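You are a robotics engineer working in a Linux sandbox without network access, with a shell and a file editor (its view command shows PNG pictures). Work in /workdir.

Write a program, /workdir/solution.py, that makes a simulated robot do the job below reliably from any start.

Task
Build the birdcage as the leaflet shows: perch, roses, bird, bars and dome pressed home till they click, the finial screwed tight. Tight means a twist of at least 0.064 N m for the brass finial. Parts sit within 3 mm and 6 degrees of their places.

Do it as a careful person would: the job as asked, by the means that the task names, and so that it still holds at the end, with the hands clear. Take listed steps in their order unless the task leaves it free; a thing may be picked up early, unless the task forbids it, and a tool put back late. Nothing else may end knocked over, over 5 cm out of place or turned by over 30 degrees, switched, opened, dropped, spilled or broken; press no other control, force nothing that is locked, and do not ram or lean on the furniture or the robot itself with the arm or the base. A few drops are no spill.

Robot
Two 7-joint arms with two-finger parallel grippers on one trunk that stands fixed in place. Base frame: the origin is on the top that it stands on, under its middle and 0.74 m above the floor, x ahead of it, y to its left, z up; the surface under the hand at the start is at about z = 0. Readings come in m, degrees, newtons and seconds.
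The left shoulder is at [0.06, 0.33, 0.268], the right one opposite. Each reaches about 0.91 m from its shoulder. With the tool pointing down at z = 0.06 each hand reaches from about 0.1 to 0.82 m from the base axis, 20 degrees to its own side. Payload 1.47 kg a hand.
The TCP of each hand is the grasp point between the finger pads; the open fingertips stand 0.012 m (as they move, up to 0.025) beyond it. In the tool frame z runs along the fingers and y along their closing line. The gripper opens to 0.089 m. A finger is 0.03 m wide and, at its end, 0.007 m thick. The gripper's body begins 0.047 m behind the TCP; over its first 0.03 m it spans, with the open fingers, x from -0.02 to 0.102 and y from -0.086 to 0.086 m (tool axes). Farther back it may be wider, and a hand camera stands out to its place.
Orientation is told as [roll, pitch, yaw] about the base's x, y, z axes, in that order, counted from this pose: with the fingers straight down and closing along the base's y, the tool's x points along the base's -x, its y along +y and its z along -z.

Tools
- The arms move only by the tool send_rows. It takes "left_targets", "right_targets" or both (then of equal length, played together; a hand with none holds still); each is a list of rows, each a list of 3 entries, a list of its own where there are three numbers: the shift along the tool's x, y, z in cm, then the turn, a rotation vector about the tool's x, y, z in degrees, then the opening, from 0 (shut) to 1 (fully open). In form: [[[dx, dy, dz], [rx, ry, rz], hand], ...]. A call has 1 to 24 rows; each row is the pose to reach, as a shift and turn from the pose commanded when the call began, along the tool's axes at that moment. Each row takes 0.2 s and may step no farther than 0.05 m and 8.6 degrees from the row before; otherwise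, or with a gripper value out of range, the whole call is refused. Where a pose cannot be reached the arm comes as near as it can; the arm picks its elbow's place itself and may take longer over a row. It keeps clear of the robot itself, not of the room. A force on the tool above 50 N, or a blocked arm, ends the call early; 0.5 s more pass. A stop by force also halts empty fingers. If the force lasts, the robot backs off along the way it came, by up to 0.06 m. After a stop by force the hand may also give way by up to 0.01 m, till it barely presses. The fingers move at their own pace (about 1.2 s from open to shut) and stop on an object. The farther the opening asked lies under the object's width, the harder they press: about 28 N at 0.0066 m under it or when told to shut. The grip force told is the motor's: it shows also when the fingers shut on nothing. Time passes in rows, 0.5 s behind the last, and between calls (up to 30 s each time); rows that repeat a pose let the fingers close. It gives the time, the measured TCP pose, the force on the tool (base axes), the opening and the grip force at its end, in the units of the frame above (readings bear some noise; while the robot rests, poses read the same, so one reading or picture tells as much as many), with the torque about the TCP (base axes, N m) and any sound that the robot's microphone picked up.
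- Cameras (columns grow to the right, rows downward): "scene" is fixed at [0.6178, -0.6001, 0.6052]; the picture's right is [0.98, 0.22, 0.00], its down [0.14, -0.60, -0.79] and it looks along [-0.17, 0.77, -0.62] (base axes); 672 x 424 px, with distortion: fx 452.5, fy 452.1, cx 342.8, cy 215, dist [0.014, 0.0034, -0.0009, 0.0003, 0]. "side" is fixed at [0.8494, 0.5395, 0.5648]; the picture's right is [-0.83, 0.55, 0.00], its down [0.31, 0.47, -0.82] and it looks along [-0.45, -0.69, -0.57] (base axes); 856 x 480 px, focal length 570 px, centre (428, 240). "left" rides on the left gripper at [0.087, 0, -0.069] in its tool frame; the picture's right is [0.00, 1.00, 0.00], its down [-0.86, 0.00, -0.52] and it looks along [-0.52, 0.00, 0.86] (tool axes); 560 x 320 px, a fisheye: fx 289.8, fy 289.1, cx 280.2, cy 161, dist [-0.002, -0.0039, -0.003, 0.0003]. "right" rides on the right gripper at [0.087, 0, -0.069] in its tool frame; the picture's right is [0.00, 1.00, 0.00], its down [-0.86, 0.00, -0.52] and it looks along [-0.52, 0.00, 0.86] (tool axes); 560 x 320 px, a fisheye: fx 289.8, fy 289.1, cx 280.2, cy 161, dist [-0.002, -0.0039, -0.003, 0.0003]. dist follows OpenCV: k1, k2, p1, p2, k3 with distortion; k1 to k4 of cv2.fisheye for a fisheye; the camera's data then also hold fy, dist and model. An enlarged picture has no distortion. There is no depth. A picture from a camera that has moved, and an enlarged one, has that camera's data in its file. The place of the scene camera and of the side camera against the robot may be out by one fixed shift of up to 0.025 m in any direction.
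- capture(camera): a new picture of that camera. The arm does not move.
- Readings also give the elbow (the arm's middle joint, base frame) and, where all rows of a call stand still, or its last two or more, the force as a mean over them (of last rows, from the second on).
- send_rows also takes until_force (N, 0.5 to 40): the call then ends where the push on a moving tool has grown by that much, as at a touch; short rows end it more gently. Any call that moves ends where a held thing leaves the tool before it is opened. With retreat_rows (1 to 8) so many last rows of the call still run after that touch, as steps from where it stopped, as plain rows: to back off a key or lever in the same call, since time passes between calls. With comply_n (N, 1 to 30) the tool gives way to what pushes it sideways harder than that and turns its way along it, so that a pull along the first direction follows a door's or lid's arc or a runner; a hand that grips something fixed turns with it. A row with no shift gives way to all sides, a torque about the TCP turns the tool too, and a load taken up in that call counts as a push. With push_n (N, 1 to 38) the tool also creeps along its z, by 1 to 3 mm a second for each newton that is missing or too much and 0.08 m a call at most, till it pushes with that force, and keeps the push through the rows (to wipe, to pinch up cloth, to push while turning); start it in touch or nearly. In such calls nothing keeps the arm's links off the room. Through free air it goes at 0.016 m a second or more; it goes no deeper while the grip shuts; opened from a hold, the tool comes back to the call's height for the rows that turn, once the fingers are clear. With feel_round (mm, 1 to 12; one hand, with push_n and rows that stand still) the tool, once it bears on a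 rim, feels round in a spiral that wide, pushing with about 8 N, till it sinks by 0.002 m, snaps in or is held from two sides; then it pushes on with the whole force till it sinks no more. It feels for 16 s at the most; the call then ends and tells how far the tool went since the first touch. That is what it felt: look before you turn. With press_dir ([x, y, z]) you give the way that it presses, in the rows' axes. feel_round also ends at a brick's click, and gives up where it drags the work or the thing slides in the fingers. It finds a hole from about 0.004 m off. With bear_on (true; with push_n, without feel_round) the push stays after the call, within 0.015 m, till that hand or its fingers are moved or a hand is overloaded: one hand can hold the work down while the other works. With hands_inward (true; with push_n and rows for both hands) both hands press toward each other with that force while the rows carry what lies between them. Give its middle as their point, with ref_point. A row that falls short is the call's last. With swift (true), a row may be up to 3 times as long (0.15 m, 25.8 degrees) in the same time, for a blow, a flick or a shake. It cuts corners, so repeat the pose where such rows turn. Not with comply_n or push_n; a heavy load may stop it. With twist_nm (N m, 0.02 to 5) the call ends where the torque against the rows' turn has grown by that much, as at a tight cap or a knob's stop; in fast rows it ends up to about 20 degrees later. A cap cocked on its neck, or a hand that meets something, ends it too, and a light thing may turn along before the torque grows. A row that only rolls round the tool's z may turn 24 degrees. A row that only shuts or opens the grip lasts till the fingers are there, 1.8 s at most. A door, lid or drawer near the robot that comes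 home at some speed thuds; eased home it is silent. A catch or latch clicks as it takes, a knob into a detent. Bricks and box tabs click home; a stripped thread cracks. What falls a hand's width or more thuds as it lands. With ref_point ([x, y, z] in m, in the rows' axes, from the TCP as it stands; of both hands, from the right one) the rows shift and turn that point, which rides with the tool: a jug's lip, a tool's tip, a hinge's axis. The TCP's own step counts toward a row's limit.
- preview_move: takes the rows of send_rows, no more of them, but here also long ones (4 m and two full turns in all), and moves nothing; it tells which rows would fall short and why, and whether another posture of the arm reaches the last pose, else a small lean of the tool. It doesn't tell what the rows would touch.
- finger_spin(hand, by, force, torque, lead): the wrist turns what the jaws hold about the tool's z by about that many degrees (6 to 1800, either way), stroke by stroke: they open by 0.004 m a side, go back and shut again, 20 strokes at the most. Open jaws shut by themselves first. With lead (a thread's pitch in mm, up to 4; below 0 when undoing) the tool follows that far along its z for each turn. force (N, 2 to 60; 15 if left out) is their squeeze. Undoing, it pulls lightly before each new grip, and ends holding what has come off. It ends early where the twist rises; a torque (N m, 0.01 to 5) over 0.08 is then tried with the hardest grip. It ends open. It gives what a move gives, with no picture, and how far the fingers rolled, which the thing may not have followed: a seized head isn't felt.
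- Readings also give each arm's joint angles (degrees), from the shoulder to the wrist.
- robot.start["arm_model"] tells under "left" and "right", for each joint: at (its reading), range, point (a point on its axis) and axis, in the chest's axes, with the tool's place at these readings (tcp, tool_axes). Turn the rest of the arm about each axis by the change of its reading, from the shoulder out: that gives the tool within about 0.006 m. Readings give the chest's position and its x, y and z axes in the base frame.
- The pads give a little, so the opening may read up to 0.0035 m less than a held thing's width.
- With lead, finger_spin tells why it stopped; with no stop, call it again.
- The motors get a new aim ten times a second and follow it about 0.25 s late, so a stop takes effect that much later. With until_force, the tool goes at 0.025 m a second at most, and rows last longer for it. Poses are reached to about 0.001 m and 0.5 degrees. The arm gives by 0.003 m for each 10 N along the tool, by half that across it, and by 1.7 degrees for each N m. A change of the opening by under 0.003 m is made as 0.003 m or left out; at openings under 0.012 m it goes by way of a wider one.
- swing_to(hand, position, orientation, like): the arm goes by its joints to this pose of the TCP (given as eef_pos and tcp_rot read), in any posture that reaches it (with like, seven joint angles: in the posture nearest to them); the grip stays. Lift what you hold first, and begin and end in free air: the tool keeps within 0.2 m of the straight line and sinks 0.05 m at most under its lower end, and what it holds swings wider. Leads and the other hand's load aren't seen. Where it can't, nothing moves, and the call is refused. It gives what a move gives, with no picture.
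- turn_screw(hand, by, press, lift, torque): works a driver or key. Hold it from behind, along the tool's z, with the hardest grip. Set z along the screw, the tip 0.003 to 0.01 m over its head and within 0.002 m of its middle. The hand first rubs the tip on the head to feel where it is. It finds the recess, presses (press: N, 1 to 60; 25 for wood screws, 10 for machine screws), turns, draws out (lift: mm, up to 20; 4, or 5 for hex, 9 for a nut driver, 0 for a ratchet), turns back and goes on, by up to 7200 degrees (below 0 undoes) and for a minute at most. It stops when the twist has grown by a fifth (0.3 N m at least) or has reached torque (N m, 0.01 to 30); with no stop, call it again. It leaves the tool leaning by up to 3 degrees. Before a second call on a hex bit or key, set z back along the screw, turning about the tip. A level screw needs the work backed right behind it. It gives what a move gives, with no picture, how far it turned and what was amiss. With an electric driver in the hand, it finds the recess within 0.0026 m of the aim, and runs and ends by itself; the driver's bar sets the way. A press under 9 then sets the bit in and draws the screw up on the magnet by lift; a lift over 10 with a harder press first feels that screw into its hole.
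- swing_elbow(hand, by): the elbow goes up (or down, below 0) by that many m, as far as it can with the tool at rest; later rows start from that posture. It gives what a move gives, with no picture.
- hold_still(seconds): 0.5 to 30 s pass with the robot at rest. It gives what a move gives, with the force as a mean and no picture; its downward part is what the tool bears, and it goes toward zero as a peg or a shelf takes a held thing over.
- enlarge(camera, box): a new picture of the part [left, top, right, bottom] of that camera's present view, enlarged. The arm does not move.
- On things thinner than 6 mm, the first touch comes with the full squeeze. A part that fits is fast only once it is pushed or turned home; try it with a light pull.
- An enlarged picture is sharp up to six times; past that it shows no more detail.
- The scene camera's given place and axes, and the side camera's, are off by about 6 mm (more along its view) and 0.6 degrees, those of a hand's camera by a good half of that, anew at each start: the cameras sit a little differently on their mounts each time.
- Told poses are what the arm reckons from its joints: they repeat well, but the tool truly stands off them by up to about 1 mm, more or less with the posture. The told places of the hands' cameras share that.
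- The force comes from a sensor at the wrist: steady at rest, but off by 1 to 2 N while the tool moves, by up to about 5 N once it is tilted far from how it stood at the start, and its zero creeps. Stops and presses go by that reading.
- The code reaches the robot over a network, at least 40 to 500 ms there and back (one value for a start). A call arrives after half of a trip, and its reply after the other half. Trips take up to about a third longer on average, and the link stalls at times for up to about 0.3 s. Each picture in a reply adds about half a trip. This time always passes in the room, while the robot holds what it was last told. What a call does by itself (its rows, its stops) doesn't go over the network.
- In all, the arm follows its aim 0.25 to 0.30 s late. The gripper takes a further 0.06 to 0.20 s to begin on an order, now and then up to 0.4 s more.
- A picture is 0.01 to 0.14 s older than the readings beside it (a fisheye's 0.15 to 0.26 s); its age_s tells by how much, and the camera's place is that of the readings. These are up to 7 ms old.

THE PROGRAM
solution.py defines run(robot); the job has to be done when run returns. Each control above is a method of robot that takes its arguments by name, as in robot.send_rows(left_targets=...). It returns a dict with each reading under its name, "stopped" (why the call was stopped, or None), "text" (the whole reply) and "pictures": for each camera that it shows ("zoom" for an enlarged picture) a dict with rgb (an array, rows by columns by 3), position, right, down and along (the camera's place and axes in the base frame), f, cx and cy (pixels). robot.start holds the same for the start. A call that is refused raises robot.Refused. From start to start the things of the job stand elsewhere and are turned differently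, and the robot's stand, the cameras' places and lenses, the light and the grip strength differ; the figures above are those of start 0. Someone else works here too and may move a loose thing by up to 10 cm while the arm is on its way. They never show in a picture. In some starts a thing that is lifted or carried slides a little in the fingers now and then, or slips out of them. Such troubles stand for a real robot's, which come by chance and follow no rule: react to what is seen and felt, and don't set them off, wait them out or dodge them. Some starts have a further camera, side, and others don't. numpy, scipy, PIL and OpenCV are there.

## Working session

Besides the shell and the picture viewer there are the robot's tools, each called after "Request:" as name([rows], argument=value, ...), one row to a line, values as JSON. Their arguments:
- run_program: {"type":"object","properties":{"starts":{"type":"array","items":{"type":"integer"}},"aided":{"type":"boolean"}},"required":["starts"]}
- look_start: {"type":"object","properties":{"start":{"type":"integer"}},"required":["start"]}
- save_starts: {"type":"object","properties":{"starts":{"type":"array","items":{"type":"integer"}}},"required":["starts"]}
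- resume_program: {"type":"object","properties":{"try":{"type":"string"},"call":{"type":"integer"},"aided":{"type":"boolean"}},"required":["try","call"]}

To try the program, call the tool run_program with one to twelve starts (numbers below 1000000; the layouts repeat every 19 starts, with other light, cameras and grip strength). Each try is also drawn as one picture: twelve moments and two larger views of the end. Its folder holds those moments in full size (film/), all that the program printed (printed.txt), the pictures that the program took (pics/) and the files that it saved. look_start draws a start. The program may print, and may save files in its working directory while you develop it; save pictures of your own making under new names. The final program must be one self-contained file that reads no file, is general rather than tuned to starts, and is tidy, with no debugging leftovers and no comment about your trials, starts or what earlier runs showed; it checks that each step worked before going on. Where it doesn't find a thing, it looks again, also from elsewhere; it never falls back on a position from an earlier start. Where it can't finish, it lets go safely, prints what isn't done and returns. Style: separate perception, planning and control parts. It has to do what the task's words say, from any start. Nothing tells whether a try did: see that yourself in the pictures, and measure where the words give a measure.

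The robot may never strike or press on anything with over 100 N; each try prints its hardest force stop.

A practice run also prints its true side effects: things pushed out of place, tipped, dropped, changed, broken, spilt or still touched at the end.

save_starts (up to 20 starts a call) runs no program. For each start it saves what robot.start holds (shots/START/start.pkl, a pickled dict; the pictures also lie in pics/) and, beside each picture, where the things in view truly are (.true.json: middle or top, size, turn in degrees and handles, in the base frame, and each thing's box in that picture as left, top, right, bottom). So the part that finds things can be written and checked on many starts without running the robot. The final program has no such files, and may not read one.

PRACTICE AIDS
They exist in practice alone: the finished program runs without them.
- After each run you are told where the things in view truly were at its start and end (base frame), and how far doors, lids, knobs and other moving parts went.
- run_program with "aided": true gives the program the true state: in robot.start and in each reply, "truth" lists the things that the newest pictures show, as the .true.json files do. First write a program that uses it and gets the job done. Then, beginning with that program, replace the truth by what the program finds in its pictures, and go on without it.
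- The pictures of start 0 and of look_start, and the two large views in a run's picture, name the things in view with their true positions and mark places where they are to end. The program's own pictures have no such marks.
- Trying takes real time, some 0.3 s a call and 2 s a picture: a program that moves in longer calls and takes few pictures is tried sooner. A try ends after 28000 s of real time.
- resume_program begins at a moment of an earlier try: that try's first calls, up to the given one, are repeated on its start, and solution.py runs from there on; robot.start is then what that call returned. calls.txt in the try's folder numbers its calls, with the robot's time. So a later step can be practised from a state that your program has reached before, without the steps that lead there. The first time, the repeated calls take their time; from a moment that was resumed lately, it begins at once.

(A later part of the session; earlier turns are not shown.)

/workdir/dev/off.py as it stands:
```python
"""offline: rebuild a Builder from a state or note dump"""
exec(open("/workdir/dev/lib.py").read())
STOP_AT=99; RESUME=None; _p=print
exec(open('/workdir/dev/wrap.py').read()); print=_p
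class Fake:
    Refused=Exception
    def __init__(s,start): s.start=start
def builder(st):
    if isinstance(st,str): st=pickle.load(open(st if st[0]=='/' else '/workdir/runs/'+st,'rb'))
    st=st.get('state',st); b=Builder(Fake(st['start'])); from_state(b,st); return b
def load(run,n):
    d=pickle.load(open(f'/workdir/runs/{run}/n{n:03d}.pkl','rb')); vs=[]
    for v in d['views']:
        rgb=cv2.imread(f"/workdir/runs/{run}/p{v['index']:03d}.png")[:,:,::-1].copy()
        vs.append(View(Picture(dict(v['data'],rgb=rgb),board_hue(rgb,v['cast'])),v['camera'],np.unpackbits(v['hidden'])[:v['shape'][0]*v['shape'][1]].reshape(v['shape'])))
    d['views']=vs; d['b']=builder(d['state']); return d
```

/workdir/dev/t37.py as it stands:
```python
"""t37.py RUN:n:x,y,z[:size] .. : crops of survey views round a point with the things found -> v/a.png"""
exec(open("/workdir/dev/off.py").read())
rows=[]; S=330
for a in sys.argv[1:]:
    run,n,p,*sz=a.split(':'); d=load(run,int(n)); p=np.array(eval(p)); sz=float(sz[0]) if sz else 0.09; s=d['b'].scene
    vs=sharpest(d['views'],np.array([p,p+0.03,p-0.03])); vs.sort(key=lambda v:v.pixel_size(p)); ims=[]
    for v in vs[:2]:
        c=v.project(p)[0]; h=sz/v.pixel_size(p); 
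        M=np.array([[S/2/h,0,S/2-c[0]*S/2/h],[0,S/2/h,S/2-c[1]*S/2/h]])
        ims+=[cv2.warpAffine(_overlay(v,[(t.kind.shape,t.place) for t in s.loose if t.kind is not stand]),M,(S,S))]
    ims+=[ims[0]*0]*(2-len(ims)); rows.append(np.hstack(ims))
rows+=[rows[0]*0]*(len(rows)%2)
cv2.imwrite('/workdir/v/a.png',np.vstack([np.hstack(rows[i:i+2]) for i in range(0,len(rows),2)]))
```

View /workdir/v/a.png

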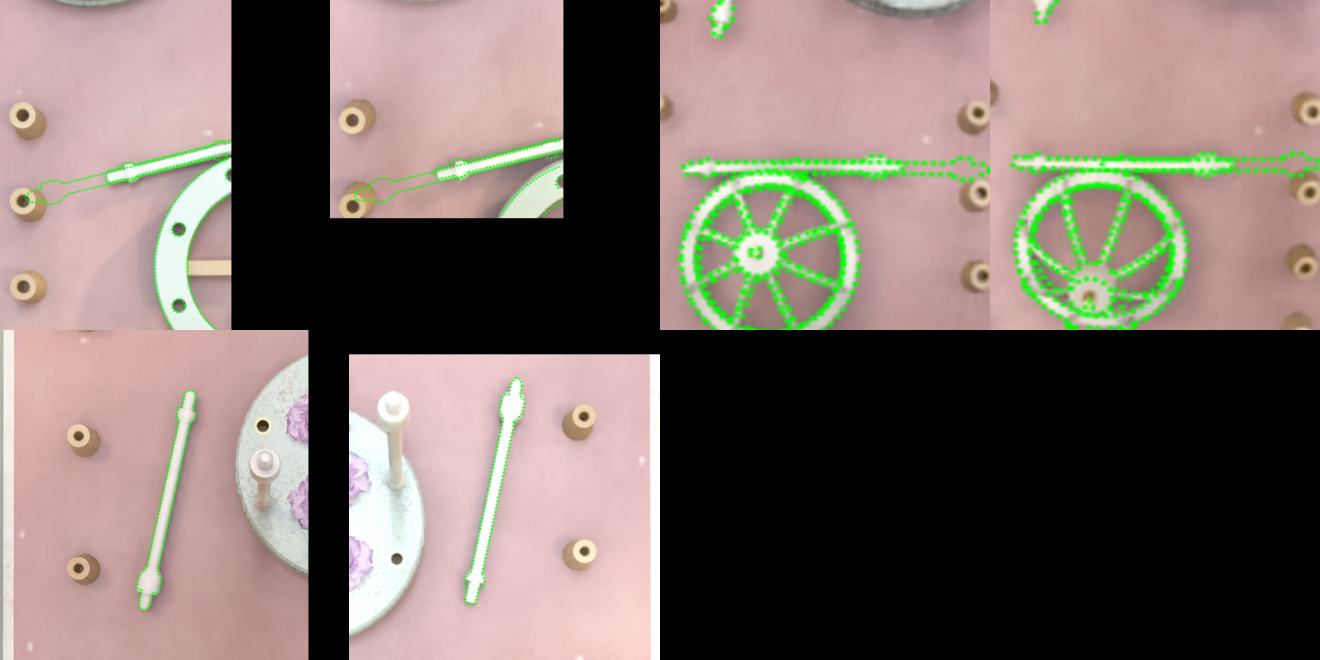

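```bash
cd /workdir; for r in 65 66 82; do echo == $r; ./B 030_start$r | awk '/DROP/{f=1} f' | grep -v 'sight\|peck \[0. 0. 0.\] [4-7]\|gauge bar 0.[678]\|handover 0.[678]\|0.3[45][0-9]* -*0.[12][0-9]* 0.07[4-6]\|pick [a-z]* [01] True\|grasp 0 0.01[12]' | cut -c1-100; done
```

```text
== 65
447 DROP bar [ 0.4704 -0.0568 0.1395] [ 0.0007 -0.4271 -0.9042]
481 survey [036]
537 inspect bar True 0.7176 [0.3483 0.1704 0.0732] [-0.0019 -0.0014 1. ] [041]
723 DROP bar [ 0.3316 -0.0185 0.1131] [-0.0035 -0.0001 -1. ]
757 survey [056]
762 inspect bar True 0.6514 [ 0.3316 -0.0206 0.0808] [-0.0028 0.001 1. ] [057]
766 inspect bar True 0.6514 [ 0.3329 -0.021 0.0791] [-0.0041 -0.0001 1. ] [058]
877 DROP bar [ 0.4376 -0.0316 0.231 ] [-0.0017 -0.0004 -1. ]
911 survey [067]
915 inspect bar True 0.512 [ 0.5665 -0.0582 0.0197] [ 0.9712 -0.2311 -0.058 ] [068]
915 pick right 2 False [ 0.5658 -0.0578 0.041 ] [-0.059 0.0022 -0.9983] 0.018
919 inspect bar False 0.512 [ 0.5665 -0.0582 0.0197] [ 0.9712 -0.2311 -0.058 ] [069]
919 PRINT The bar is not where it was seen.
952 survey [070]
956 inspect bar True 0.454 [ 0.566 -0.0781 0.019 ] [ 0.0066 -0.9991 -0.041 ] [071]
956 pick right 3 False [ 0.5671 -0.077 0.0402] [-0.0502 0.0406 -0.9979] 0.018
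960 inspect bar False 0.454 [ 0.566 -0.0781 0.019 ] [ 0.0066 -0.9991 -0.041 ] [072]
960 PRINT The bar is not where it was seen.
993 survey [073]
997 inspect bar True 0.2733 [ 0.565 -0.0924 0.0228] [ 0.0242 -0.9925 -0.1198] [074]
997 pick right 3 False [ 0.5661 -0.0929 0.0441] [-0.0532 0.1184 -0.9915] 0.018
1001 inspect bar False 0.2733 [ 0.565 -0.0924 0.0228] [ 0.0242 -0.9925 -0.1198] [075]
1001 PRINT The bar is not where it was seen.
1034 survey [076]
1038 inspect bar True 0.2652 [ 0.5642 -0.1064 0.0236] [ 0.0306 -0.9902 -0.136 ] [077]
1038 pick right 3 False [ 0.5653 -0.1072 0.0449] [-0.0545 0.1342 -0.9895] 0.018
1042 inspect bar False 0.2652 [ 0.5642 -0.1064 0.0236] [ 0.0306 -0.9902 -0.136 ] [078]
1042 PRINT The bar is not where it was seen.
1075 survey [079]
1079 inspect bar False 0.3572 [ 0.5661 -0.0563 0.0188] [ 0.9907 -0.1307 -0.0378] [080]
1079 PRINT The bar is not where it was seen.
1111 survey [081]
1115 inspect bar True 0.4882 [ 0.5646 -0.0595 0.0226] [-0.9717 0.1945 0.134 ] [082]
1115 pick right 3 False [ 0.5694 -0.0603 0.0433] [-0.1333 0.0167 -0.9909] 0.018
1119 inspect bar False 0.4882 [ 0.5646 -0.0595 0.0226] [-0.9717 0.1945 0.134 ] [083]
1119 PRINT The bar is not where it was seen.
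1152 survey [084]
1156 inspect bar True 0.4997 [ 0.5651 -0.058 0.0181] [-0.9642 0.2643 -0.0231] [085]
1156 pick right 3 False [ 0.5666 -0.0581 0.0393] [ 0.0187 -0.0189 -0.9996] 0.018
1160 inspect bar True 0.4997 [ 0.5639 -0.057 0.0245] [-0.9691 0.1772 0.1714] [086]
1160 pick right 3 False [ 0.5694 -0.0578 0.045 ] [-0.1702 0.0219 -0.9852] 0.018
1164 inspect bar True 0.4997 [ 0.5662 -0.0574 0.0254] [-0.9657 0.1763 0.1907] [087]
1168 grasp 0 0 22.4 [-0.7 -0.8 0. ]
1169 PRINT The fingers did not close on the bar.
1203 survey [088]
1207 inspect bar True 0.3269 [ 0.5639 -0.0612 0.0249] [-0.9683 0.1706 0.1823] [089]
1207 pick right 5 False [ 0.5813 -0.0641 0.0432] [-0.1811 0.023 -0.9832] 0.018
1211 inspect bar False 0.3269 [ 0.5639 -0.0612 0.0249] [-0.9683 0.1706 0.1823] [090]
1211 PRINT The bar is not where it was seen.
1212 PRINT Not fitted: bar, bar, ring, dome, finial.
1212 PRINT built 10 time 2123 cpu 283
== 66
338 DROP bar [0.4281 0.0204 0.1132] [ 0.0032 0.0022 -1. ]
372 survey [027]
376 inspect bar True 0.6204 [0.4267 0.02 0.0798] [-0.0025 0.0001 1. ] [028]
380 inspect bar True 0.6204 [0.4275 0.0203 0.0784] [0.0007 0.0002 1. ] [029]
439 DROP bar [0.4312 0.0591 0.2195] [-0.0024 -0.0006 -1. ]
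472 survey [034]
558 DROP bar [0.3601 0.0475 0.1125] [ 0. 0. -1.]
592 survey [042]
597 inspect bar True 0.4597 [0.3071 0.0712 0.0204] [-0.9476 0.3114 -0.071 ] [043]
597 pick left 3 False [0.306 0.0662 0.0411] [ 0.1415 0.2099 -0.9674] 0.018
601 inspect bar True 0.4597 [0.309 0.0697 0.0268] [-0.9151 0.3484 -0.2027] [044]
605 grasp 0 0 19.9 [ 0. -0.2 -0.3]
606 PRINT The fingers did not close on the bar.
640 survey [045]
645 inspect bar True 0.7075 [0.319 0.0687 0.0235] [-0.9396 0.3224 -0.1154] [046]
645 pick left 3 False [0.317 0.0639 0.0441] [ 0.1847 0.1934 -0.9636] 0.018
649 inspect bar True 0.7075 [0.3198 0.0693 0.0239] [-0.9332 0.3303 -0.1414] [047]
653 grasp 0 0.0061 26.9 [-0.3 0.1 0. ]
663 handover 0.49882713 [-3.04 0.02 -4.52 -0.35 1.14 -0.07] [048]
710 inspect bar True 0.5625 [0.4184 0.0224 0.0321] [-0.3809 0.9243 -0.0235] [051]
710 pick right True False [ 0.4435 -0.0426 0.0557] [ 0. -0. -1.] 0.018
716 inspect bar True 0.5625 [0.4183 0.0225 0.0321] [-0.3829 0.9236 -0.016 ] [052]
720 grasp 0 0.0061 26.6 [-0.5 -0.1 0.1]
721 PRINT The right hand has no way to its aim.
756 DROP bar [0.3628 0.0492 0.273 ] [ 0.0071 0.4233 -0.9059]
790 survey [056]
915 DROP bar [ 0.4694 -0.0569 0.1394] [-0.0031 -0.4225 -0.9063]
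949 survey [067]
953 inspect bar True 0.7191 [ 0.3975 -0.1185 0.0167] [-0.9874 0.1573 0.0153] [068]
953 pick right 3 False [ 0.3998 -0.1187 0.0378] [-0.0164 -0.0054 -0.9999] 0.018
957 inspect bar True 0.7191 [ 0.3972 -0.1184 0.0165] [-0.9873 0.1583 0.0091] [069]
961 grasp 0 0.0055 27.2 [ 0.1 -0.1 0.1]
1020 inspect bar False 0.2968 [ 0.446 -0.1259 0.0193] [ 0.9859 -0.1605 -0.048 ] [073]
1020 PRINT The bar is not where it was seen.
1053 survey [074]
1058 inspect bar True 0.1783 [0.2574 0.1434 0.0075] [-0.028 -0.9983 0.0511] [075]
1058 pick right 3 False [0.2585 0.1465 0.0285] [-0.0514 -0.0496 -0.9974] 0.018
1062 inspect bar True 0.1783 [0.258 0.1389 0.0058] [-0.0046 -1. 0.0037] [076]
1062 pick left 2 False [0.2591 0.141 0.0269] [-0.05 -0.0034 -0.9987] 0.014
1068 inspect bar True 0.1783 [0.2585 0.1363 0.0065] [ 0.0012 -0.9999 -0.0114] [077]
1070 reach touched 30.95 [0.1 0.4 0. ]
1070 PRINT The left hand met something on its way in.
1103 survey [078]
1107 inspect bar True 0.1967 [0.2271 0.1469 0.0083] [-0.0454 0.9978 -0.0478] [079]
1107 pick right 2 False [0.2282 0.146 0.0295] [-0.0477 -0.0499 -0.9976] 0.018
1112 inspect bar True 0.1967 [0.2283 0.1445 0.006 ] [-0.0677 0.9977 -0.001 ] [080]
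1114 reach touched 32.63 [ 0.1 -0.3 -0.1]
1114 PRINT The right hand met something on its way in.
1121 inspect bar True 0.7687 [0.4959 0.0186 0.0176] [-0.1113 -0.9937 -0.0129] [081]
1121 pick left 2 False [0.4971 0.0202 0.0388] [-0.0479 0.0183 -0.9987] 0.011
1126 inspect bar True 0.7687 [0.4957 0.0195 0.0167] [-0.0995 -0.995 0.0134] [082]
1126 pick left 6 False [0.4958 0.0097 0.038 ] [-0.0508 -0.0083 -0.9987] 0.011
1132 inspect bar True 0.7687 [0.4958 0.0194 0.0167] [-0.0997 -0.9949 0.0133] [083]
1136 grasp 0 0.0055 27.1 [ 0.2 0.3 -0.3]
1161 DROP bar [0.4703 0.0568 0.1393] [-0.0029 0.4213 -0.9069]
1195 survey [085]
1200 inspect bar True 0.6085 [0.5458 0.0071 0.0191] [ 0.8977 0.4385 -0.0434] [086]
1200 pick left 6 False [0.5558 0.0115 0.0398] [-0.0486 0.0006 -0.9988] 0.018
1204 inspect bar True 0.6085 [0.5455 0.0068 0.0188] [ 0.8971 0.4403 -0.0366] [087]
1208 grasp 0 0 22.4 [0.3 0.2 2.8]
1209 PRINT The fingers did not close on the bar.
1216 inspect bar True 0.2004 [0.225 0.147 0.0075] [-0.0591 0.9978 -0.0309] [088]
1216 pick right 2 False [0.2261 0.1457 0.0287] [-0.048 -0.0337 -0.9983] 0.018
1220 inspect bar True 0.2004 [0.2258 0.1446 0.0061] [-0.073 0.9973 -0.0028] [089]
1222 reach touched 31.78 [ 1.5 -0.6 -0.1]
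1222 PRINT The right hand met something on its way in.
1257 survey [090]
1262 inspect bar True 0.669 [0.5469 0.0056 0.0175] [ 0.914 0.4055 -0.0131] [091]
1262 pick left 7 False [0.5564 0.0094 0.0386] [-0.0202 0.0132 -0.9997] 0.018
1266 inspect bar True 0.669 [0.5462 0.0064 0.0181] [ 0.912 0.4095 -0.0248] [092]
1270 grasp 0 0 22.8 [-0.1 0.2 3.3]
1271 PRINT The fingers did not close on the bar.
1278 inspect bar True 0.2112 [0.2246 0.1414 0.0063] [-0.0732 0.9973 -0.0071] [093]
1278 pick right 3 False [0.2258 0.1396 0.0275] [-0.0492 -0.0107 -0.9987] 0.018
1282 inspect bar True 0.2112 [0.2256 0.1386 0.0059] [-0.0773 0.997 0.0019] [094]
1284 reach touched 33.78 [ 1.7 -0.6 0.1]
1284 PRINT The right hand met something on its way in.
1319 survey [095]
1323 inspect bar True 0.2308 [0.2241 0.1376 0.007 ] [-0.0766 0.997 -0.0057] [096]
1323 pick right 4 False [0.2262 0.1238 0.0282] [-0.0492 -0.0095 -0.9987] 0.018
1327 inspect bar True 0.2308 [0.2254 0.1368 0.006 ] [-0.0793 0.9969 0. ] [097]
1329 reach touched 32.64 [ 1.7 -0.8 0. ]
1329 PRINT The right hand met something on its way in.
1331 PRINT Not fitted: bar, bar, ring, dome, finial.
1331 PRINT built 10 time 2338 cpu 219
== 82
452 DROP bar [0.3816 0.0079 0.2316] [-0.0005 -0.4194 -0.9078]
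485 survey [037]
663 DROP bar [0.4699 0.0566 0.1402] [ 0.0026 0.4211 -0.907 ]
697 survey [052]
755 inspect bar True 0.3596 [0.4263 0.066 0.0175] [-0.9604 0.2784 -0.011 ] [057]
755 pick left True False [0.4863 0.0612 0.0376] [ 0. 0. -1.] 0.023
759 inspect bar True 0.3596 [0.422 0.0674 0.0173] [-0.9584 0.2853 0.0086] [058]
759 pick left True False [0.4882 0.048 0.038 ] [ 0. 0. -1.] 0.018
763 inspect bar True 0.3596 [0.4171 0.0683 0.017 ] [-0.9597 0.2811 -0.0008] [059]
763 pick left True False [0.449 0.059 0.042] [-0.483 0.1294 -0.866 ] 0.018
767 inspect bar False 0.3596 [0.4171 0.0683 0.017 ] [-0.9597 0.2811 -0.0008] [060]
767 PRINT The bar is not where it was seen.
801 survey [061]
805 inspect bar True 0.7693 [0.396 0.074 0.0173] [-0.9591 0.282 0.0243] [062]
805 pick right True False [0.348 0.088 0.0423] [ 0.483 -0.1294 -0.866 ] 0.02
810 inspect bar True 0.7693 [0.3966 0.0744 0.0174] [-0.9588 0.2839 -0.0093] [063]
810 pick left True False [0.45 0.0607 0.0415] [-0.7071 0. -0.7071] 0.023
817 inspect bar True 0.7693 [0.3966 0.0745 0.0175] [-0.9582 0.2859 -0.0104] [064]
821 grasp 0 0.0101 28 [ 0.6 -0.2 0.3]
824 refused swing_to was refused: it found no way there; nothing moved
825 refused swing_to was refused: it found no way there; nothing moved
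827 refused swing_to was refused: it found no way there; nothing moved
829 refused swing_to was refused: it found no way there; nothing moved
830 DROP bar [0.4 0.0027 0.2738] [-0.7085 -0.0101 -0.7056]
864 survey [065]
868 inspect bar True 0.854 [0.4673 0.0079 0.0204] [-0.9888 0.1195 0.0896] [066]
868 pick left 9 False [0.4929 0.0049 0.0394] [-0.0897 0.0048 -0.996 ] 0.018
873 inspect bar True 0.854 [0.467 0.0071 0.0214] [-0.9878 0.1114 0.109 ] [067]
877 grasp 0 0.0059 27 [ 0.2 -0.3 -0.5]
886 handover 0.36305678 [ 0.06 -0.04 0.86 0.11 -3.24 -3.21] [068]
936 inspect bar False 0.4384 [0.4218 0.01 0.0338] [-0.9913 0.0856 0.0996] [071]
936 PRINT The bar is not where it was seen.
969 survey [072]
969 PRINT No bar is to be seen.
1001 survey [073]
1001 PRINT No bar is to be seen.
1033 survey [074]
1038 inspect bar True 0.3962 [0.2599 0.1321 0.006 ] [-0.0074 -1. -0.0012] [075]
1038 pick left 2 False [0.2609 0.1341 0.0271] [-0.0499 0.0016 -0.9988] 0.018
1042 inspect bar False 0.3962 [0.2599 0.1321 0.006 ] [-0.0074 -1. -0.0012] [076]
1042 PRINT The bar is not where it was seen.
1074 survey [077]
1074 PRINT No bar is to be seen.
1106 survey [078]
1106 PRINT No bar is to be seen.
1138 survey [079]
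1142 inspect bar False 0.6213 [0.2388 0.1365 0.006 ] [ 0.0458 -0.9989 0.0017] [080]
1142 PRINT The bar is not where it was seen.
1175 survey [081]
1180 inspect bar True 0.3889 [0.2399 0.1308 0.0063] [ 0.051 -0.9983 0.0274] [082]
1183 inspect bar True 0.3889 [0.2413 0.1274 0.0061] [ 0.0438 -0.999 -0.0012] [083]
1183 PRINT There is no room to take the bar.
1214 survey [084]
1219 inspect bar True 0.579 [0.2415 0.1266 0.0092] [ 0.0588 -0.9964 0.0608] [085]
1222 inspect bar True 0.579 [0.242 0.1228 0.0115] [ 0.0759 -0.9885 0.1308] [086]
1222 PRINT There is no room to take the bar.
1223 PRINT Not fitted: bar, ring, dome, finial.
1223 PRINT built 11 time 1793 cpu 230
```

```bash
cd /workdir; python3 dev/t37.py 030_start65:88:0.569,-0.058,0.02 030_start65:88:0.465,0.023,0.02 030_start66:95:0.281,-0.008,0.01 030_start66:95:0.545,0.008,0.02 030_start82:84:0.269,0.06,0.01:0.12 030_start66:95:0.24,0.14,0.01
```

```text
(no output)
```

View /workdir/v/a.png

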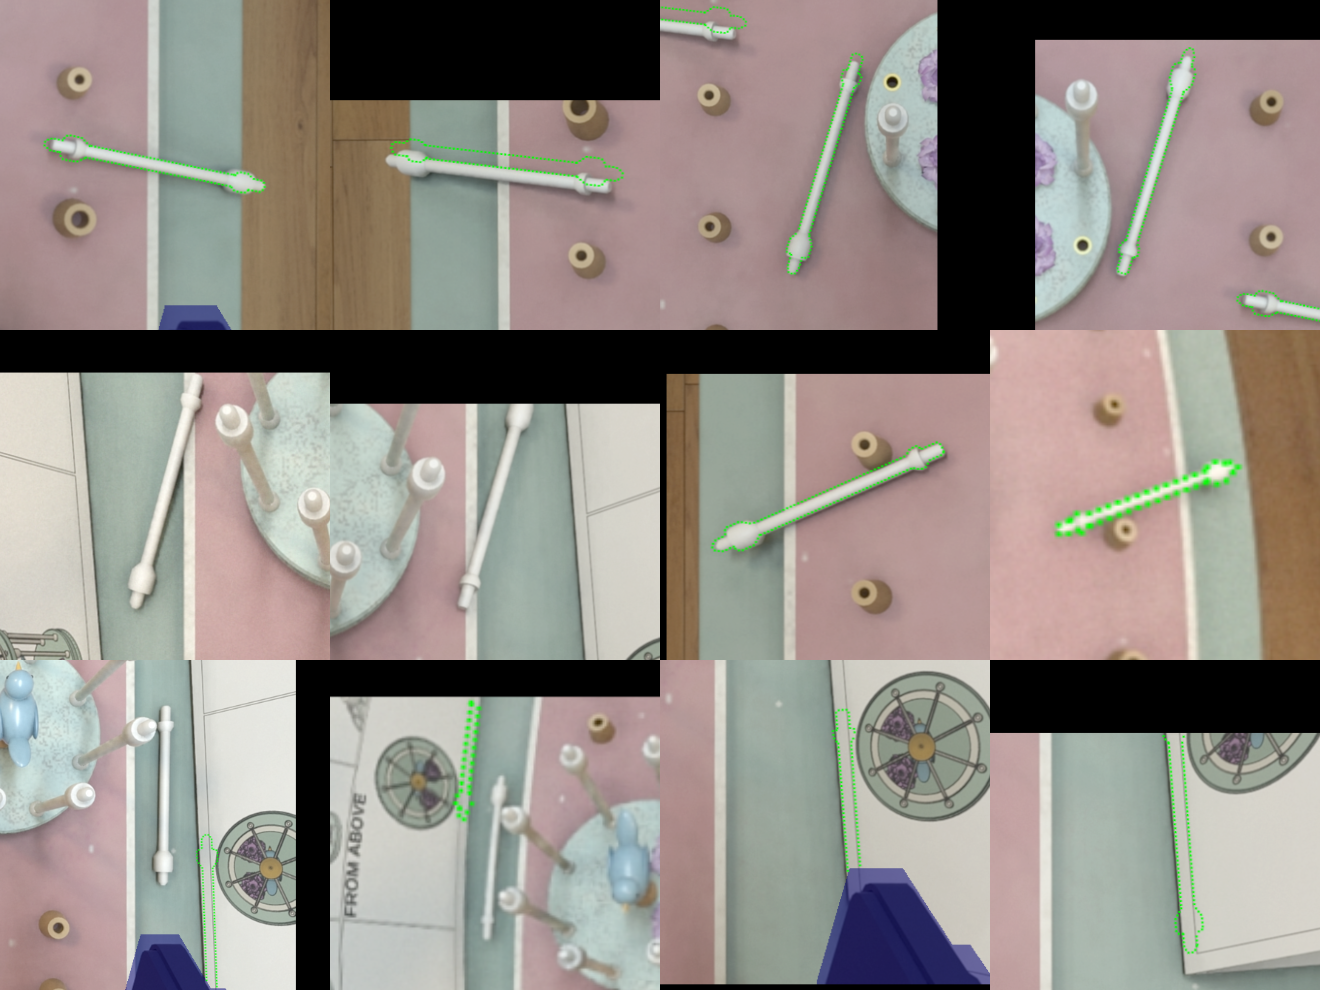

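```bash
cd /workdir; F='sight\|peck \[0. 0. 0.\] [4-7]\|gauge bar 0.[678]\|handover 0.[678]\|0.3[45][0-9]* -*0.[12][0-9]* 0.07[4-6]\|pick [a-z]* [01] True\|grasp 0 0.01[12]\|refused'; ./B 030_start77 | awk '/inspect bird/{f=1} f' | head -14 | cut -c1-100; echo ...; ./B 030_start77 | awk '/DROP/{f=1} f' | grep -v "$F" | grep -v 'inspect bar True' | cut -c1-100; grep plinth runs/030_start77/log.txt | awk '{$1=$1};1' | cut -c1-40 | uniq | tr '\n' ';' | cut -c1-1500
```

```text
229 inspect bird True 0.7084 [ 0.6095 -0.0755 0.0111] [-0.9208 -0.1757 0.3483] [019]
229 pick left True False [ 0.6111 -0.0846 0.025 ] [-0. 0. -1.] 0.056
233 inspect bird True 0.7084 [ 0.6098 -0.0757 0.0111] [-0.9206 -0.1746 0.3494] [020]
237 grasp 0 0.0432 27.1 [-0.3 -0.4 0.2]
238 PRINT The bird cannot be set down the way it is held.
275 survey [021]
280 inspect bird True 0.7474 [0.5333 0.2893 0.0222] [-0.8603 0.3708 0.35 ] [022]
280 pick left True False [0.5314 0.2797 0.036 ] [ 0. -0. -1.] 0.056
284 inspect bird True 0.7474 [0.5333 0.2889 0.0222] [-0.8578 0.3737 0.3529] [023]
288 grasp 0 0.0437 27 [-0.6 -0.1 2.6]
289 PRINT The bird cannot be set down the way it is held.
326 survey [024]
331 inspect bird True 0.7387 [0.5227 0.2886 0.0222] [-0.8314 0.4288 0.3534] [025]
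331 pick left True False [0.5164 0.2826 0.0361] [-0. -0. -1.] 0.055
...
826 DROP bar [ 0.4697 -0.0567 0.1402] [-0.0007 -0.4223 -0.9065]
860 survey [058]
929 DROP bar [0.4346 0.0506 0.2592] [-0.0001 0.0049 -1. ]
962 survey [065]
1038 DROP bar [ 0.3623 -0.0171 0.2069] [-0.0005 0.4215 -0.9068]
1072 survey [073]
1127 pick left True False [0.4994 0.0437 0.0381] [-0. 0. -1.] 0.024
1132 inspect bar False 0.7723 [0.4632 0.016 0.0173] [0.798 0.6026 0.0051] [079]
1132 PRINT The bar is not where it was seen.
1165 survey [080]
1170 pick left True False [0.4925 0.0372 0.0377] [-0. -0. -1.] 0.022
1189 pick left 3 False [0.5084 0.2803 0.0388] [ 0.0122 0.0003 -0.9999] 0.018
1197 grasp 0 0.0056 27 [0. 0.6 0.1]
1258 pick right True False [ 0.495 -0.0465 0.0376] [ 0. 0. -1.] 0.031
1268 send_rows stopped in row 1 (right hand): the held thing left the tool; the commanded pose is no
1268 grasp 0 0 22.7 [0. 0.1 0.2]
1269 PRINT The fingers did not close on the bar.
1276 pick right 6 False [ 0.4674 -0.0312 0.0393] [-0.0517 0.0028 -0.9987] 0.018
1282 pick right True False [ 0.4697 -0.0367 0.0373] [-0. -0. -1.] 0.011
1286 pick right True False [ 0.48 -0.0537 0.0375] [-0. -0. -1.] 0.024
1290 PRINT There is no room to take the bar.
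1323 survey [094]
1327 pick right True False [ 0.4774 -0.0501 0.0375] [-0. -0. -1.] 0.02
1331 pick right True False [ 0.4757 -0.0467 0.0375] [-0. -0. -1.] 0.024
1335 pick right True False [ 0.4751 -0.046 0.0375] [-0. -0. -1.] 0.024
1339 PRINT There is no room to take the bar.
1345 pick right True False [ 0.4759 -0.0474 0.0375] [-0. -0. -1.] 0.024
1351 pick right True False [ 0.4761 -0.0473 0.0375] [-0. -0. -1.] 0.024
1355 pick right True False [ 0.476 -0.0472 0.0375] [-0. -0. -1.] 0.024
1376 pick left 3 False [0.4814 0.0201 0.0383] [-0.05 -0.0032 -0.9987] 0.011
1381 pick left True False [0.4807 0.0433 0.0373] [ 0. -0. -1.] 0.018
1387 pick left True False [0.4808 0.043 0.0373] [ 0. -0. -1.] 0.018
1393 PRINT There is no room to take the bar.
1428 survey [107]
1433 pick left 3 False [0.4818 0.0201 0.0379] [-0.0499 0.0038 -0.9987] 0.011
1438 pick left 7 False [0.4815 0.0324 0.0379] [-0.0498 0.0134 -0.9987] 0.011
1444 pick left 7 False [0.4818 0.032 0.038 ] [-0.0497 0.0153 -0.9986] 0.011
1450 PRINT There is no room to take the bar.
1456 pick left 3 False [0.4815 0.0201 0.0384] [-0.05 -0.0051 -0.9987] 0.011
1461 pick right True False [ 0.4798 -0.0348 0.0375] [-0. -0. -1.] 0.022
1467 pick left 3 False [0.4818 0.0197 0.038 ] [-0.0496 0.0196 -0.9986] 0.011
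1473 PRINT There is no room to take the bar.
1508 survey [116]
1513 pick left 3 False [0.4813 0.0201 0.0381] [-0.0499 0.0013 -0.9988] 0.011
1518 pick left 7 False [0.4815 0.0322 0.0378] [-0.0498 0.0093 -0.9987] 0.011
1528 grasp 0 0.0056 27.3 [0.7 0.7 0.1]
1586 pick right True False [ 0.4518 -0.0556 0.0382] [-0. -0. -1.] 0.027
1595 grasp 0 0 21.1 [ 0.4 0.2 -0.4]
1596 PRINT The fingers did not close on the bar.
1603 pick right True False [ 0.4626 -0.0415 0.0375] [ 0. 0. -1.] 0.024
1612 grasp 0 0 23 [0.2 0. 0.1]
1613 PRINT The fingers did not close on the bar.
1648 survey [127]
1654 pick right True False [ 0.3303 -0.0899 0.0416] [ 0. 0.7071 -0.7071] 0.031
1664 grasp 0 0 20.7 [-0.1 0.3 -0.1]
1665 PRINT The fingers did not close on the bar.
1672 pick left True False [ 0.3068 -0.0855 0.0416] [ 0.183 0.683 -0.7071] 0.031
1678 pick right True False [ 0.4251 -0.0769 0.0422] [-0.3536 0.3536 -0.866 ] 0.027
1684 pick right 5 False [ 0.3748 -0.084 0.0424] [ 0.0037 0.723 -0.6909] 0.014
1692 grasp 0 0 22.6 [-0.2 0.2 -0.3]
1693 PRINT The fingers did not close on the bar.
1728 survey [134]
1732 inspect bar False 0.4308 [ 0.3722 -0.0695 0.0259] [-0.9731 -0.1388 -0.1838] [135]
1732 PRINT The bar is not where it was seen.
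1764 survey [136]
1768 pick right 9 False [ 0.4014 -0.079 0.0445] [-0.0006 0.724 -0.6898] 0.014
1774 inspect bar False 0.5344 [ 0.3781 -0.0678 0.0256] [-0.9695 -0.1695 -0.177 ] [138]
1774 PRINT The bar is not where it was seen.
1807 survey [139]
1811 pick right True False [ 0.4517 -0.0872 0.0373] [ 0. 0. -1.] 0.018
1820 grasp 0 0.0065 27.1 [ 0.2 -0.7 0.2]
1830 pick right 5 False [ 0.4167 -0.2766 0.0384] [-0.0546 0.0272 -0.9981] 0.014
1834 pick right True False [ 0.4213 -0.3105 0.0375] [-0. 0. -1.] 0.022
1838 pick right True False [ 0.4193 -0.2963 0.042 ] [-0.1294 0.483 -0.866 ] 0.018
1842 PRINT There is no room to take the bar.
1846 pick right 5 False [ 0.418 -0.2845 0.0379] [-0.049 -0.005 -0.9988] 0.014
1850 pick right True False [ 0.4162 -0.28 0.042 ] [-0.1294 0.483 -0.866 ] 0.018
1854 pick right True False [ 0.4253 -0.3269 0.0375] [-0. 0. -1.] 0.022
1862 grasp 0 0.01 27.8 [0.1 0.2 0.3]
1873 pick right 3 False [ 0.4619 -0.0894 0.0385] [-0.0348 0.0274 -0.999 ] 0.018
1878 pick right 7 False [ 0.4567 -0.0986 0.0379] [-0.0434 0.0115 -0.999 ] 0.011
1886 grasp 0 0.0056 27.2 [-0.2 0.4 0. ]
1921 PRINT The cage is not where it was seen.
1953 survey [156]
1995 inspect ring True 0.473 [ 0.4761 -0.2054 0.0237] [-0.0007 0. 1. ] [159]
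1999 inspect ring True 0.473 [ 0.4771 -0.2044 0.0235] [-0.003 0.0003 1. ] [160]
2003 grasp 0 0.0187 28 [ 0.2 -0.4 -0.1]
2006 gauge ring 0.75445557 [ 0.9322 -0.8259 0.5798 0.4526 -0.4809 -0.4071] [0. 0. 0. 0. 0. 0.] [161]
2025 pressed False [-0.1187 -0.1284 0.7883]
2032 inspect dome True 0.5767 [0.4437 0.1615 0.0535] [-0.0031 -0.0008 1. ] [163]
2036 inspect dome True 0.5767 [0.4436 0.1616 0.053 ] [-0.0035 -0.0012 1. ] [164]
2040 grasp 0 0.0221 27.8 [ 0. -0.2 0.4]
2043 gauge dome 0.76367766 [-0.37 -0.03 2.67 0.08 0.54 -0.1 ] [0. 0. 0. 0. 0. 0.] [165]
2074 inspect finial True 0.7124 [0.4463 0.3415 0.014 ] [0.0008 0.0023 1. ] [167]
2074 pick left 65 False [0.4464 0.3439 0.0302] [ 0.0111 0.2564 -0.9665] 0.036
2078 inspect finial True 0.7124 [0.4463 0.3411 0.0137] [0.0003 0.0004 1. ] [168]
2082 grasp 0 0.024 27.7 [0.3 0.1 0.3]
2091 inspect finial True 0.6493 [0.5298 0.2798 0.0248] [-0. 0. 1.] [169]
2095 inspect finial True 0.6493 [0.53 0.2797 0.0245] [0.0001 0.0001 1. ] [170]
2099 grasp 0 0.024 27.6 [0.5 0.4 0.5]
2111 gauge finial 0.95250994 [-0.2782 0.0625 -0.2738 -0.4525 -0.6903 -0.167 ] [ 0.3298 -0.0299 -0.20
2125 peck [0. 0. 0.] 3.031 [-1.5 2. 5.6] [0.53 0.06 5.97]
2136 grasp 0 0.0236 27.6 [0.5 0.1 0. ]
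2147 grasp 0 0.024 28 [-0.1 -0.1 0.1]
2158 grasp 0 0.0236 28.2 [ 0.4 -0.4 0.2]
2169 grasp 0 0.024 27.7 [ 1.1 -0.3 0.4]
2180 grasp 0 0.0236 27.8 [ 0.7 -0.2 0. ]
2191 grasp 0 0.024 27.9 [1. 0.9 0.2]
2202 grasp 0 0.0236 27.7 [1.3 0.2 0.5]
2206 send_rows stopped in row 16 (left hand): the torque grew by the amount asked; the commanded pos
2212 grasp 0 0.0236 27.7 [ 1. -0.7 0.9]
2226 PRINT The birdcage is built.
2226 PRINT built 15 time 4136 cpu 377
plinth 0.37 [379.9 -0.3 19.5] [-0. 0. 1.;plinth 0.90 [379.5 0.2 19.5] [-0. 0. 1.];plinth 0.74 [379.4 1. 19.5] [-0. 0. 1.];plinth 0.89 [379.6 -0.1 19.5] [-0. 0. 1.;plinth 0.90 [379.9 -0.4 19.5] [-0. -0. 1;plinth 0.76 [380.9 -1.6 19.5] [-0. -0. 1;plinth 0.90 [379.8 -0.5 19.5] [-0. -0. 1;plinth 0.90 [379.3 0.7 19.5] [-0. 0. 1.];plinth 0.75 [379.5 0.9 19.5] [-0. 0. 1.];plinth 0.85 [379.3 0.6 19.5] [-0. -0. 1.;plinth 0.90 [379.3 0.6 19.5] [-0. -0. 1.;plinth 0.73 [378.9 1.7 19.5] [0. 0. 1.];plinth 0.84 [379.2 0.1 19.5] [-0. -0. 1.;plinth 0.66 [368.3 -5.2 19.5] [-0. 0. 1.;plinth 0.88 [367.7 -3.9 19.5] [-0. 0. 1.;plinth 0.91 [368.5 -5.3 19.5] [-0. 0. 1.;plinth 0.69 [366. 0.5 19.5] [-0. -0. 1.];plinth 0.76 [363.2 0.9 19.5] [-0. 0. 1.];plinth 0.83 [364.3 -1.5 19.5] [-0. -0. 1;plinth 0.54 [367.7 -15.8 19.5] [0. 0. 1.;plinth 0.68 [369.3 -3.4 19.5] [-0. 0. 1.;
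```

```bash
cd /workdir; F='sight\|peck \[0. 0. 0.\] [4-7]\|gauge bar 0.[678]\|handover 0.[678]\|0.3[45][0-9]* -*0.[12][0-9]* 0.07[4-6]\|pick [a-z]* [01] True\|grasp 0 0.01[12]\|refused'; ./B 030_start59 | awk '/DROP/{f=1} f' | grep -v "$F" | cut -c1-110; grep plinth runs/030_start59/log.txt | awk '{$1=$1};1' | cut -c1-32 | uniq | tr '\n' ';' | cut -c1-1500; echo; ./B 030_start62 | grep -B3 -A1 'did not find' | cut -c1-110; ./B 030_start65 | grep -B6 'slipped\|not close on the perch' | cut -c1-110
```

```text
412 DROP bar [0.47 0.0569 0.1398] [-0.0027 0.4237 -0.9058]
446 survey [033]
583 DROP bar [0.3291 0.0205 0.1131] [ 0.0003 0.0017 -1. ]
618 survey [045]
623 inspect bar True 0.5392 [0.3284 0.0202 0.0794] [ 0.0055 -0.0007 1. ] [046]
627 inspect bar True 0.5392 [0.3282 0.0202 0.0787] [ 0.0003 -0.0006 1. ] [047]
745 DROP bar [0.47 0.057 0.14 ] [ 0.0032 0.4231 -0.9061]
779 survey [056]
783 inspect bar True 0.4142 [0.4299 0.0092 0.0332] [-0.9744 -0.219 -0.0506] [057]
783 pick right 9 False [ 0.4559 -0.0005 0.0492] [-0.1223 0.7052 -0.6984] 0.011
789 inspect bar False 0.4142 [0.4299 0.0092 0.0332] [-0.9744 -0.219 -0.0506] [058]
789 PRINT The bar is not where it was seen.
822 survey [059]
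826 inspect bar True 0.4975 [0.3991 0.0821 0.0174] [-0.8743 0.4854 0.0074] [060]
826 pick right True False [0.362 0.1026 0.0417] [ 0.2241 -0.1294 -0.9659] 0.024
831 inspect bar True 0.4975 [0.3992 0.0819 0.0177] [-0.8744 0.485 0.0126] [061]
876 PRINT The cage is not where it was seen.
914 survey [066]
918 inspect bar True 0.7959 [ 0.4203 -0.0986 0.0171] [ 0.9995 -0.0307 0.0045] [067]
918 pick right 2 False [ 0.4182 -0.0985 0.0382] [ 0.0045 -0.0017 -1. ] 0.018
922 inspect bar True 0.7959 [ 0.4202 -0.0983 0.0165] [ 0.9995 -0.0299 0.0085] [068]
926 grasp 0 0.0056 26.1 [-0.5 0.6 0.1]
935 handover 0.07293228 [ 3.65 0.49 -3.17 -0.06 -4. 0.55] [069]
935 PRINT The bar is not to be made out in the fingers.
975 survey [070]
979 inspect bar True 0.798 [ 0.4157 -0.1047 0.018 ] [ 0.6525 0.7575 -0.0191] [071]
979 pick right 2 False [ 0.4152 -0.1064 0.0392] [-0.0411 0.0103 -0.9991] 0.018
983 inspect bar True 0.798 [ 0.416 -0.1051 0.0164] [0.6447 0.7643 0.0106] [072]
987 grasp 0 0.0056 27.4 [-0.8 0.5 0. ]
1046 inspect bar True 0.3197 [0.5435 0.3725 0.0091] [-0.2413 0.9683 -0.0642] [076]
1046 pick left 2 False [0.5446 0.3721 0.0303] [-0.0316 -0.074 -0.9968] 0.018
1050 inspect bar True 0.3197 [0.5452 0.3713 0.0112] [-0.2602 0.9595 -0.1075] [077]
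1054 grasp 0 0.0056 27.2 [ 0.5 -0.4 0.1]
1063 handover 0.13669477 [-4.8 0.47 0.47 -0.07 0.49 -0.33] [078]
1063 PRINT The bar is not to be made out in the fingers.
1102 survey [079]
1107 inspect bar True 0.8101 [0.5112 0.2915 0.0175] [ 0.6462 -0.7631 -0.0121] [080]
1107 pick left 2 False [0.5107 0.2934 0.0387] [-0.0369 -0.0154 -0.9992] 0.018
1111 inspect bar True 0.8101 [0.511 0.2916 0.0167] [ 0.6373 -0.7705 0.0131] [081]
1115 grasp 0 0.0056 26.7 [ 0.3 -0.3 -0.1]
1172 inspect bar True 0.6258 [ 0.5118 -0.0131 0.0167] [-0.7956 -0.6056 0.0156] [085]
1172 pick left True False [0.5579 0.0205 0.0375] [ 0. -0. -1.] 0.022
1176 inspect bar True 0.6258 [ 0.511 -0.0131 0.018 ] [-0.7963 -0.6044 0.0234] [086]
1180 grasp 0 0.0104 28.4 [ 0.3 -0.8 -0.1]
1182 DROP bar [0.5111 0.0909 0.0568] [ 0.0051 -0.0192 -0.9998]
1216 survey [087]
1221 inspect bar True 0.7238 [0.5187 0.0718 0.0173] [-0.8038 -0.5947 0.0175] [088]
1221 pick left 9 False [0.5387 0.0857 0.0381] [-0.0317 0.0135 -0.9994] 0.014
1225 inspect bar True 0.7238 [0.5189 0.0718 0.0169] [-0.8023 -0.5969 0.0078] [089]
1225 pick left 9 False [0.5387 0.0857 0.0379] [-0.024 0.0193 -0.9995] 0.014
1229 inspect bar True 0.7238 [0.5189 0.0718 0.0169] [-0.8024 -0.5968 0.008 ] [090]
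1233 grasp 0 0.0056 26.7 [ 0.5 -0.1 0. ]
1269 peck [0. 0. 0.] -1.916 [-0.2 0. -0.1] [ 0.43 0.6 11.92]
1292 inspect ring True 0.4844 [ 0.4757 -0.2043 0.0239] [-0.001 -0.0017 1. ] [094]
1296 inspect ring True 0.4844 [ 0.476 -0.2044 0.0237] [ 0.0025 -0.0022 1. ] [095]
1300 grasp 0 0.0188 28.2 [-0.3 0.1 0.4]
1303 gauge ring 0.8452346 [ 0.5608 0.7274 0.9045 -0.2241 -0.4456 0.383 ] [0. 0. 0. 0. 0. 0.] [096]
1323 pressed False [-0.0113 0.1552 -0.3777]
1330 inspect dome True 0.6345 [0.4597 0.2045 0.0515] [0.0097 0.0066 0.9999] [098]
1334 inspect dome True 0.6345 [0.4599 0.2048 0.0508] [0.0071 0.0039 1. ] [099]
1338 grasp 0 0.0213 28.2 [ 0. -0.4 -0.1]
1341 gauge dome 0.7017925 [ 0.703 0.0991 0.512 -0.1264 0.6893 0.0407] [0. 0. 0. 0. 0. 0.] [100]
1372 inspect finial True 0.637 [0.4643 0.351 0.0135] [-0.0007 -0.0006 1. ] [102]
1376 inspect finial True 0.637 [0.4641 0.3509 0.0139] [-0.0009 0.0009 1. ] [103]
1380 inspect finial True 0.637 [0.4642 0.3509 0.0139] [-0.0004 0.0017 1. ] [104]
1384 grasp 0 0.0235 27.7 [-0.6 -0.2 0.9]
1396 gauge finial 0.9526782 [-0.1821 -0.0556 -0.1845 -0.1138 0.1458 -0.1281] [ 0.7622 -0.0211 -0.2875 -0.0042
1409 peck [0. 0. 0.] 3.11 [-1.4 1.2 5.8] [ 0.5 -0.65 5.89]
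1420 grasp 0 0.0241 27.8 [0.1 0. 0. ]
1431 grasp 0 0.0235 27.9 [ 0.6 -0.1 -0.2]
1442 grasp 0 0.0241 28.1 [0.7 0.3 0.3]
1453 grasp 0 0.0241 27.9 [ 0.1 -0.1 0.2]
1464 grasp 0 0.0241 27.9 [ 0.3 -0.1 0.3]
1475 grasp 0 0.0235 28 [ 0.3 -0.2 0.2]
1486 grasp 0 0.0241 28.1 [0.8 0.9 0. ]
1490 send_rows stopped in row 16 (left hand): the torque grew by the amount asked; the commanded pose is now
1496 grasp 0 0.0235 27.9 [0.6 0.2 0. ]
1507 PRINT The birdcage is built.
1507 PRINT built 15 time 2438 cpu 197
plinth 0.50 [379.7 -0.2 19.5] [ ;plinth 0.87 [379.1 0.8 19.5] [-0;plinth 0.72 [376.3 3.6 19.5] [-0;plinth 0.86 [376.7 1.5 19.5] [-0;plinth 0.83 [376.4 2.1 19.5] [-0;plinth 0.50 [415.7 17. 19.5] [-0;plinth 0.62 [389.9 17.5 19.5] [-;plinth 0.91 [390.5 17.8 19.5] [-;plinth 0.87 [390.8 16.3 19.5] [ ;plinth 0.93 [389.5 17. 19.5] [-0;

377 peck [-0.65 -1.13 0. ] 0.6987 [ 0.1 -0.5 0.9] [-1.22 -1.28 9.3 ]
380 peck [-0.65 1.13 0. ] 0.4987 [ 0.5 -0.2 0.5] [-1.47 0.57 9.5 ]
383 peck [ 0.65 -1.13 0. ] 0.5987 [-0.1 -0.2 0.4] [-0.57 -1.83 9.4 ]
385 PRINT The bar did not find its seat.
396 gauge bar 0.7565066 [-2.08 -1.88 -0.87 0.4 0.82 0.07] [ 0.0695 0.0168 0.0248 -0.0001 0.0003 -0. ] [028]
--
1201 peck [-0.65 -1.13 0. ] -0.7072 [-0.1 -0.5 1. ] [-0.7 -1.99 10.73]
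1204 peck [-0.65 1.13 0. ] -0.8072 [0.2 0.1 0.8] [-0.81 0.5 10.83]
1207 peck [ 0.65 -1.13 0. ] -0.8072 [-0.4 0.3 0.8] [ 0.8 -2.36 10.83]
1209 PRINT The ring did not find its seat.
1211 gauge ring 0.7070135 [ 0.1518 -0.2254 0.5588 -0.5577 -0.6584 -0.2641] [0. 0. 0. 0. 0. 0.] [086]
--
1252 peck [-0.65 -1.13 0. ] 0.4883 [-0.4 -0.4 0.8] [-0.05 -1.36 9.6 ]
1255 peck [-0.65 1.13 0. ] 0.4883 [-0.1 -0.3 1. ] [-0.06 1.13 9.6 ]
1258 peck [ 0.65 -1.13 0. ] 0.2883 [-0.1 -0.5 0.8] [ 1.38 -1.56 9.98]
1260 PRINT The ring did not find its seat.
1293 survey [088]
60 inspect perch True 0.7111 [ 0.4845 -0.0271 0.0204] [ 0.8374 0.5376 -0.0988] [004]
60 pick right 16 False [ 0.4717 -0.0294 0.0426] [ 0.0449 -0.2476 -0.9678] 0.026
64 inspect perch True 0.7111 [ 0.4849 -0.0269 0.0198] [ 0.8352 0.545 -0.0742] [005]
64 pick right 14 False [ 0.4667 -0.0329 0.0421] [ 0.0665 -0.234 -0.97 ] 0.026
68 inspect perch True 0.7111 [ 0.4848 -0.0273 0.0197] [ 0.8351 0.5457 -0.0696] [006]
72 grasp 0 0 22.4 [-0.1 0. 0.1]
73 PRINT The fingers did not close on the perch.
--
242 inspect rose True 0.8133 [0.2975 0.1863 0.027 ] [0. 0. 1.] [019]
246 inspect rose True 0.8133 [0.2993 0.1863 0.0219] [0. 0. 1.] [020]
246 pick right 26 True [0.3031 0.1863 0.0453] [ 0.2756 -0. -0.9613] 0.0437
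252 inspect rose True 0.8133 [0.2987 0.1863 0.0229] [0. 0. 1.] [021]
256 grasp 0.0297 0.034 0.1 [0.6 0.3 0.3]
257 send_rows stopped in row 1 (right hand): the held thing left the tool; the commanded pose is now the measu
257 PRINT The rose slipped out of the fingers.
```

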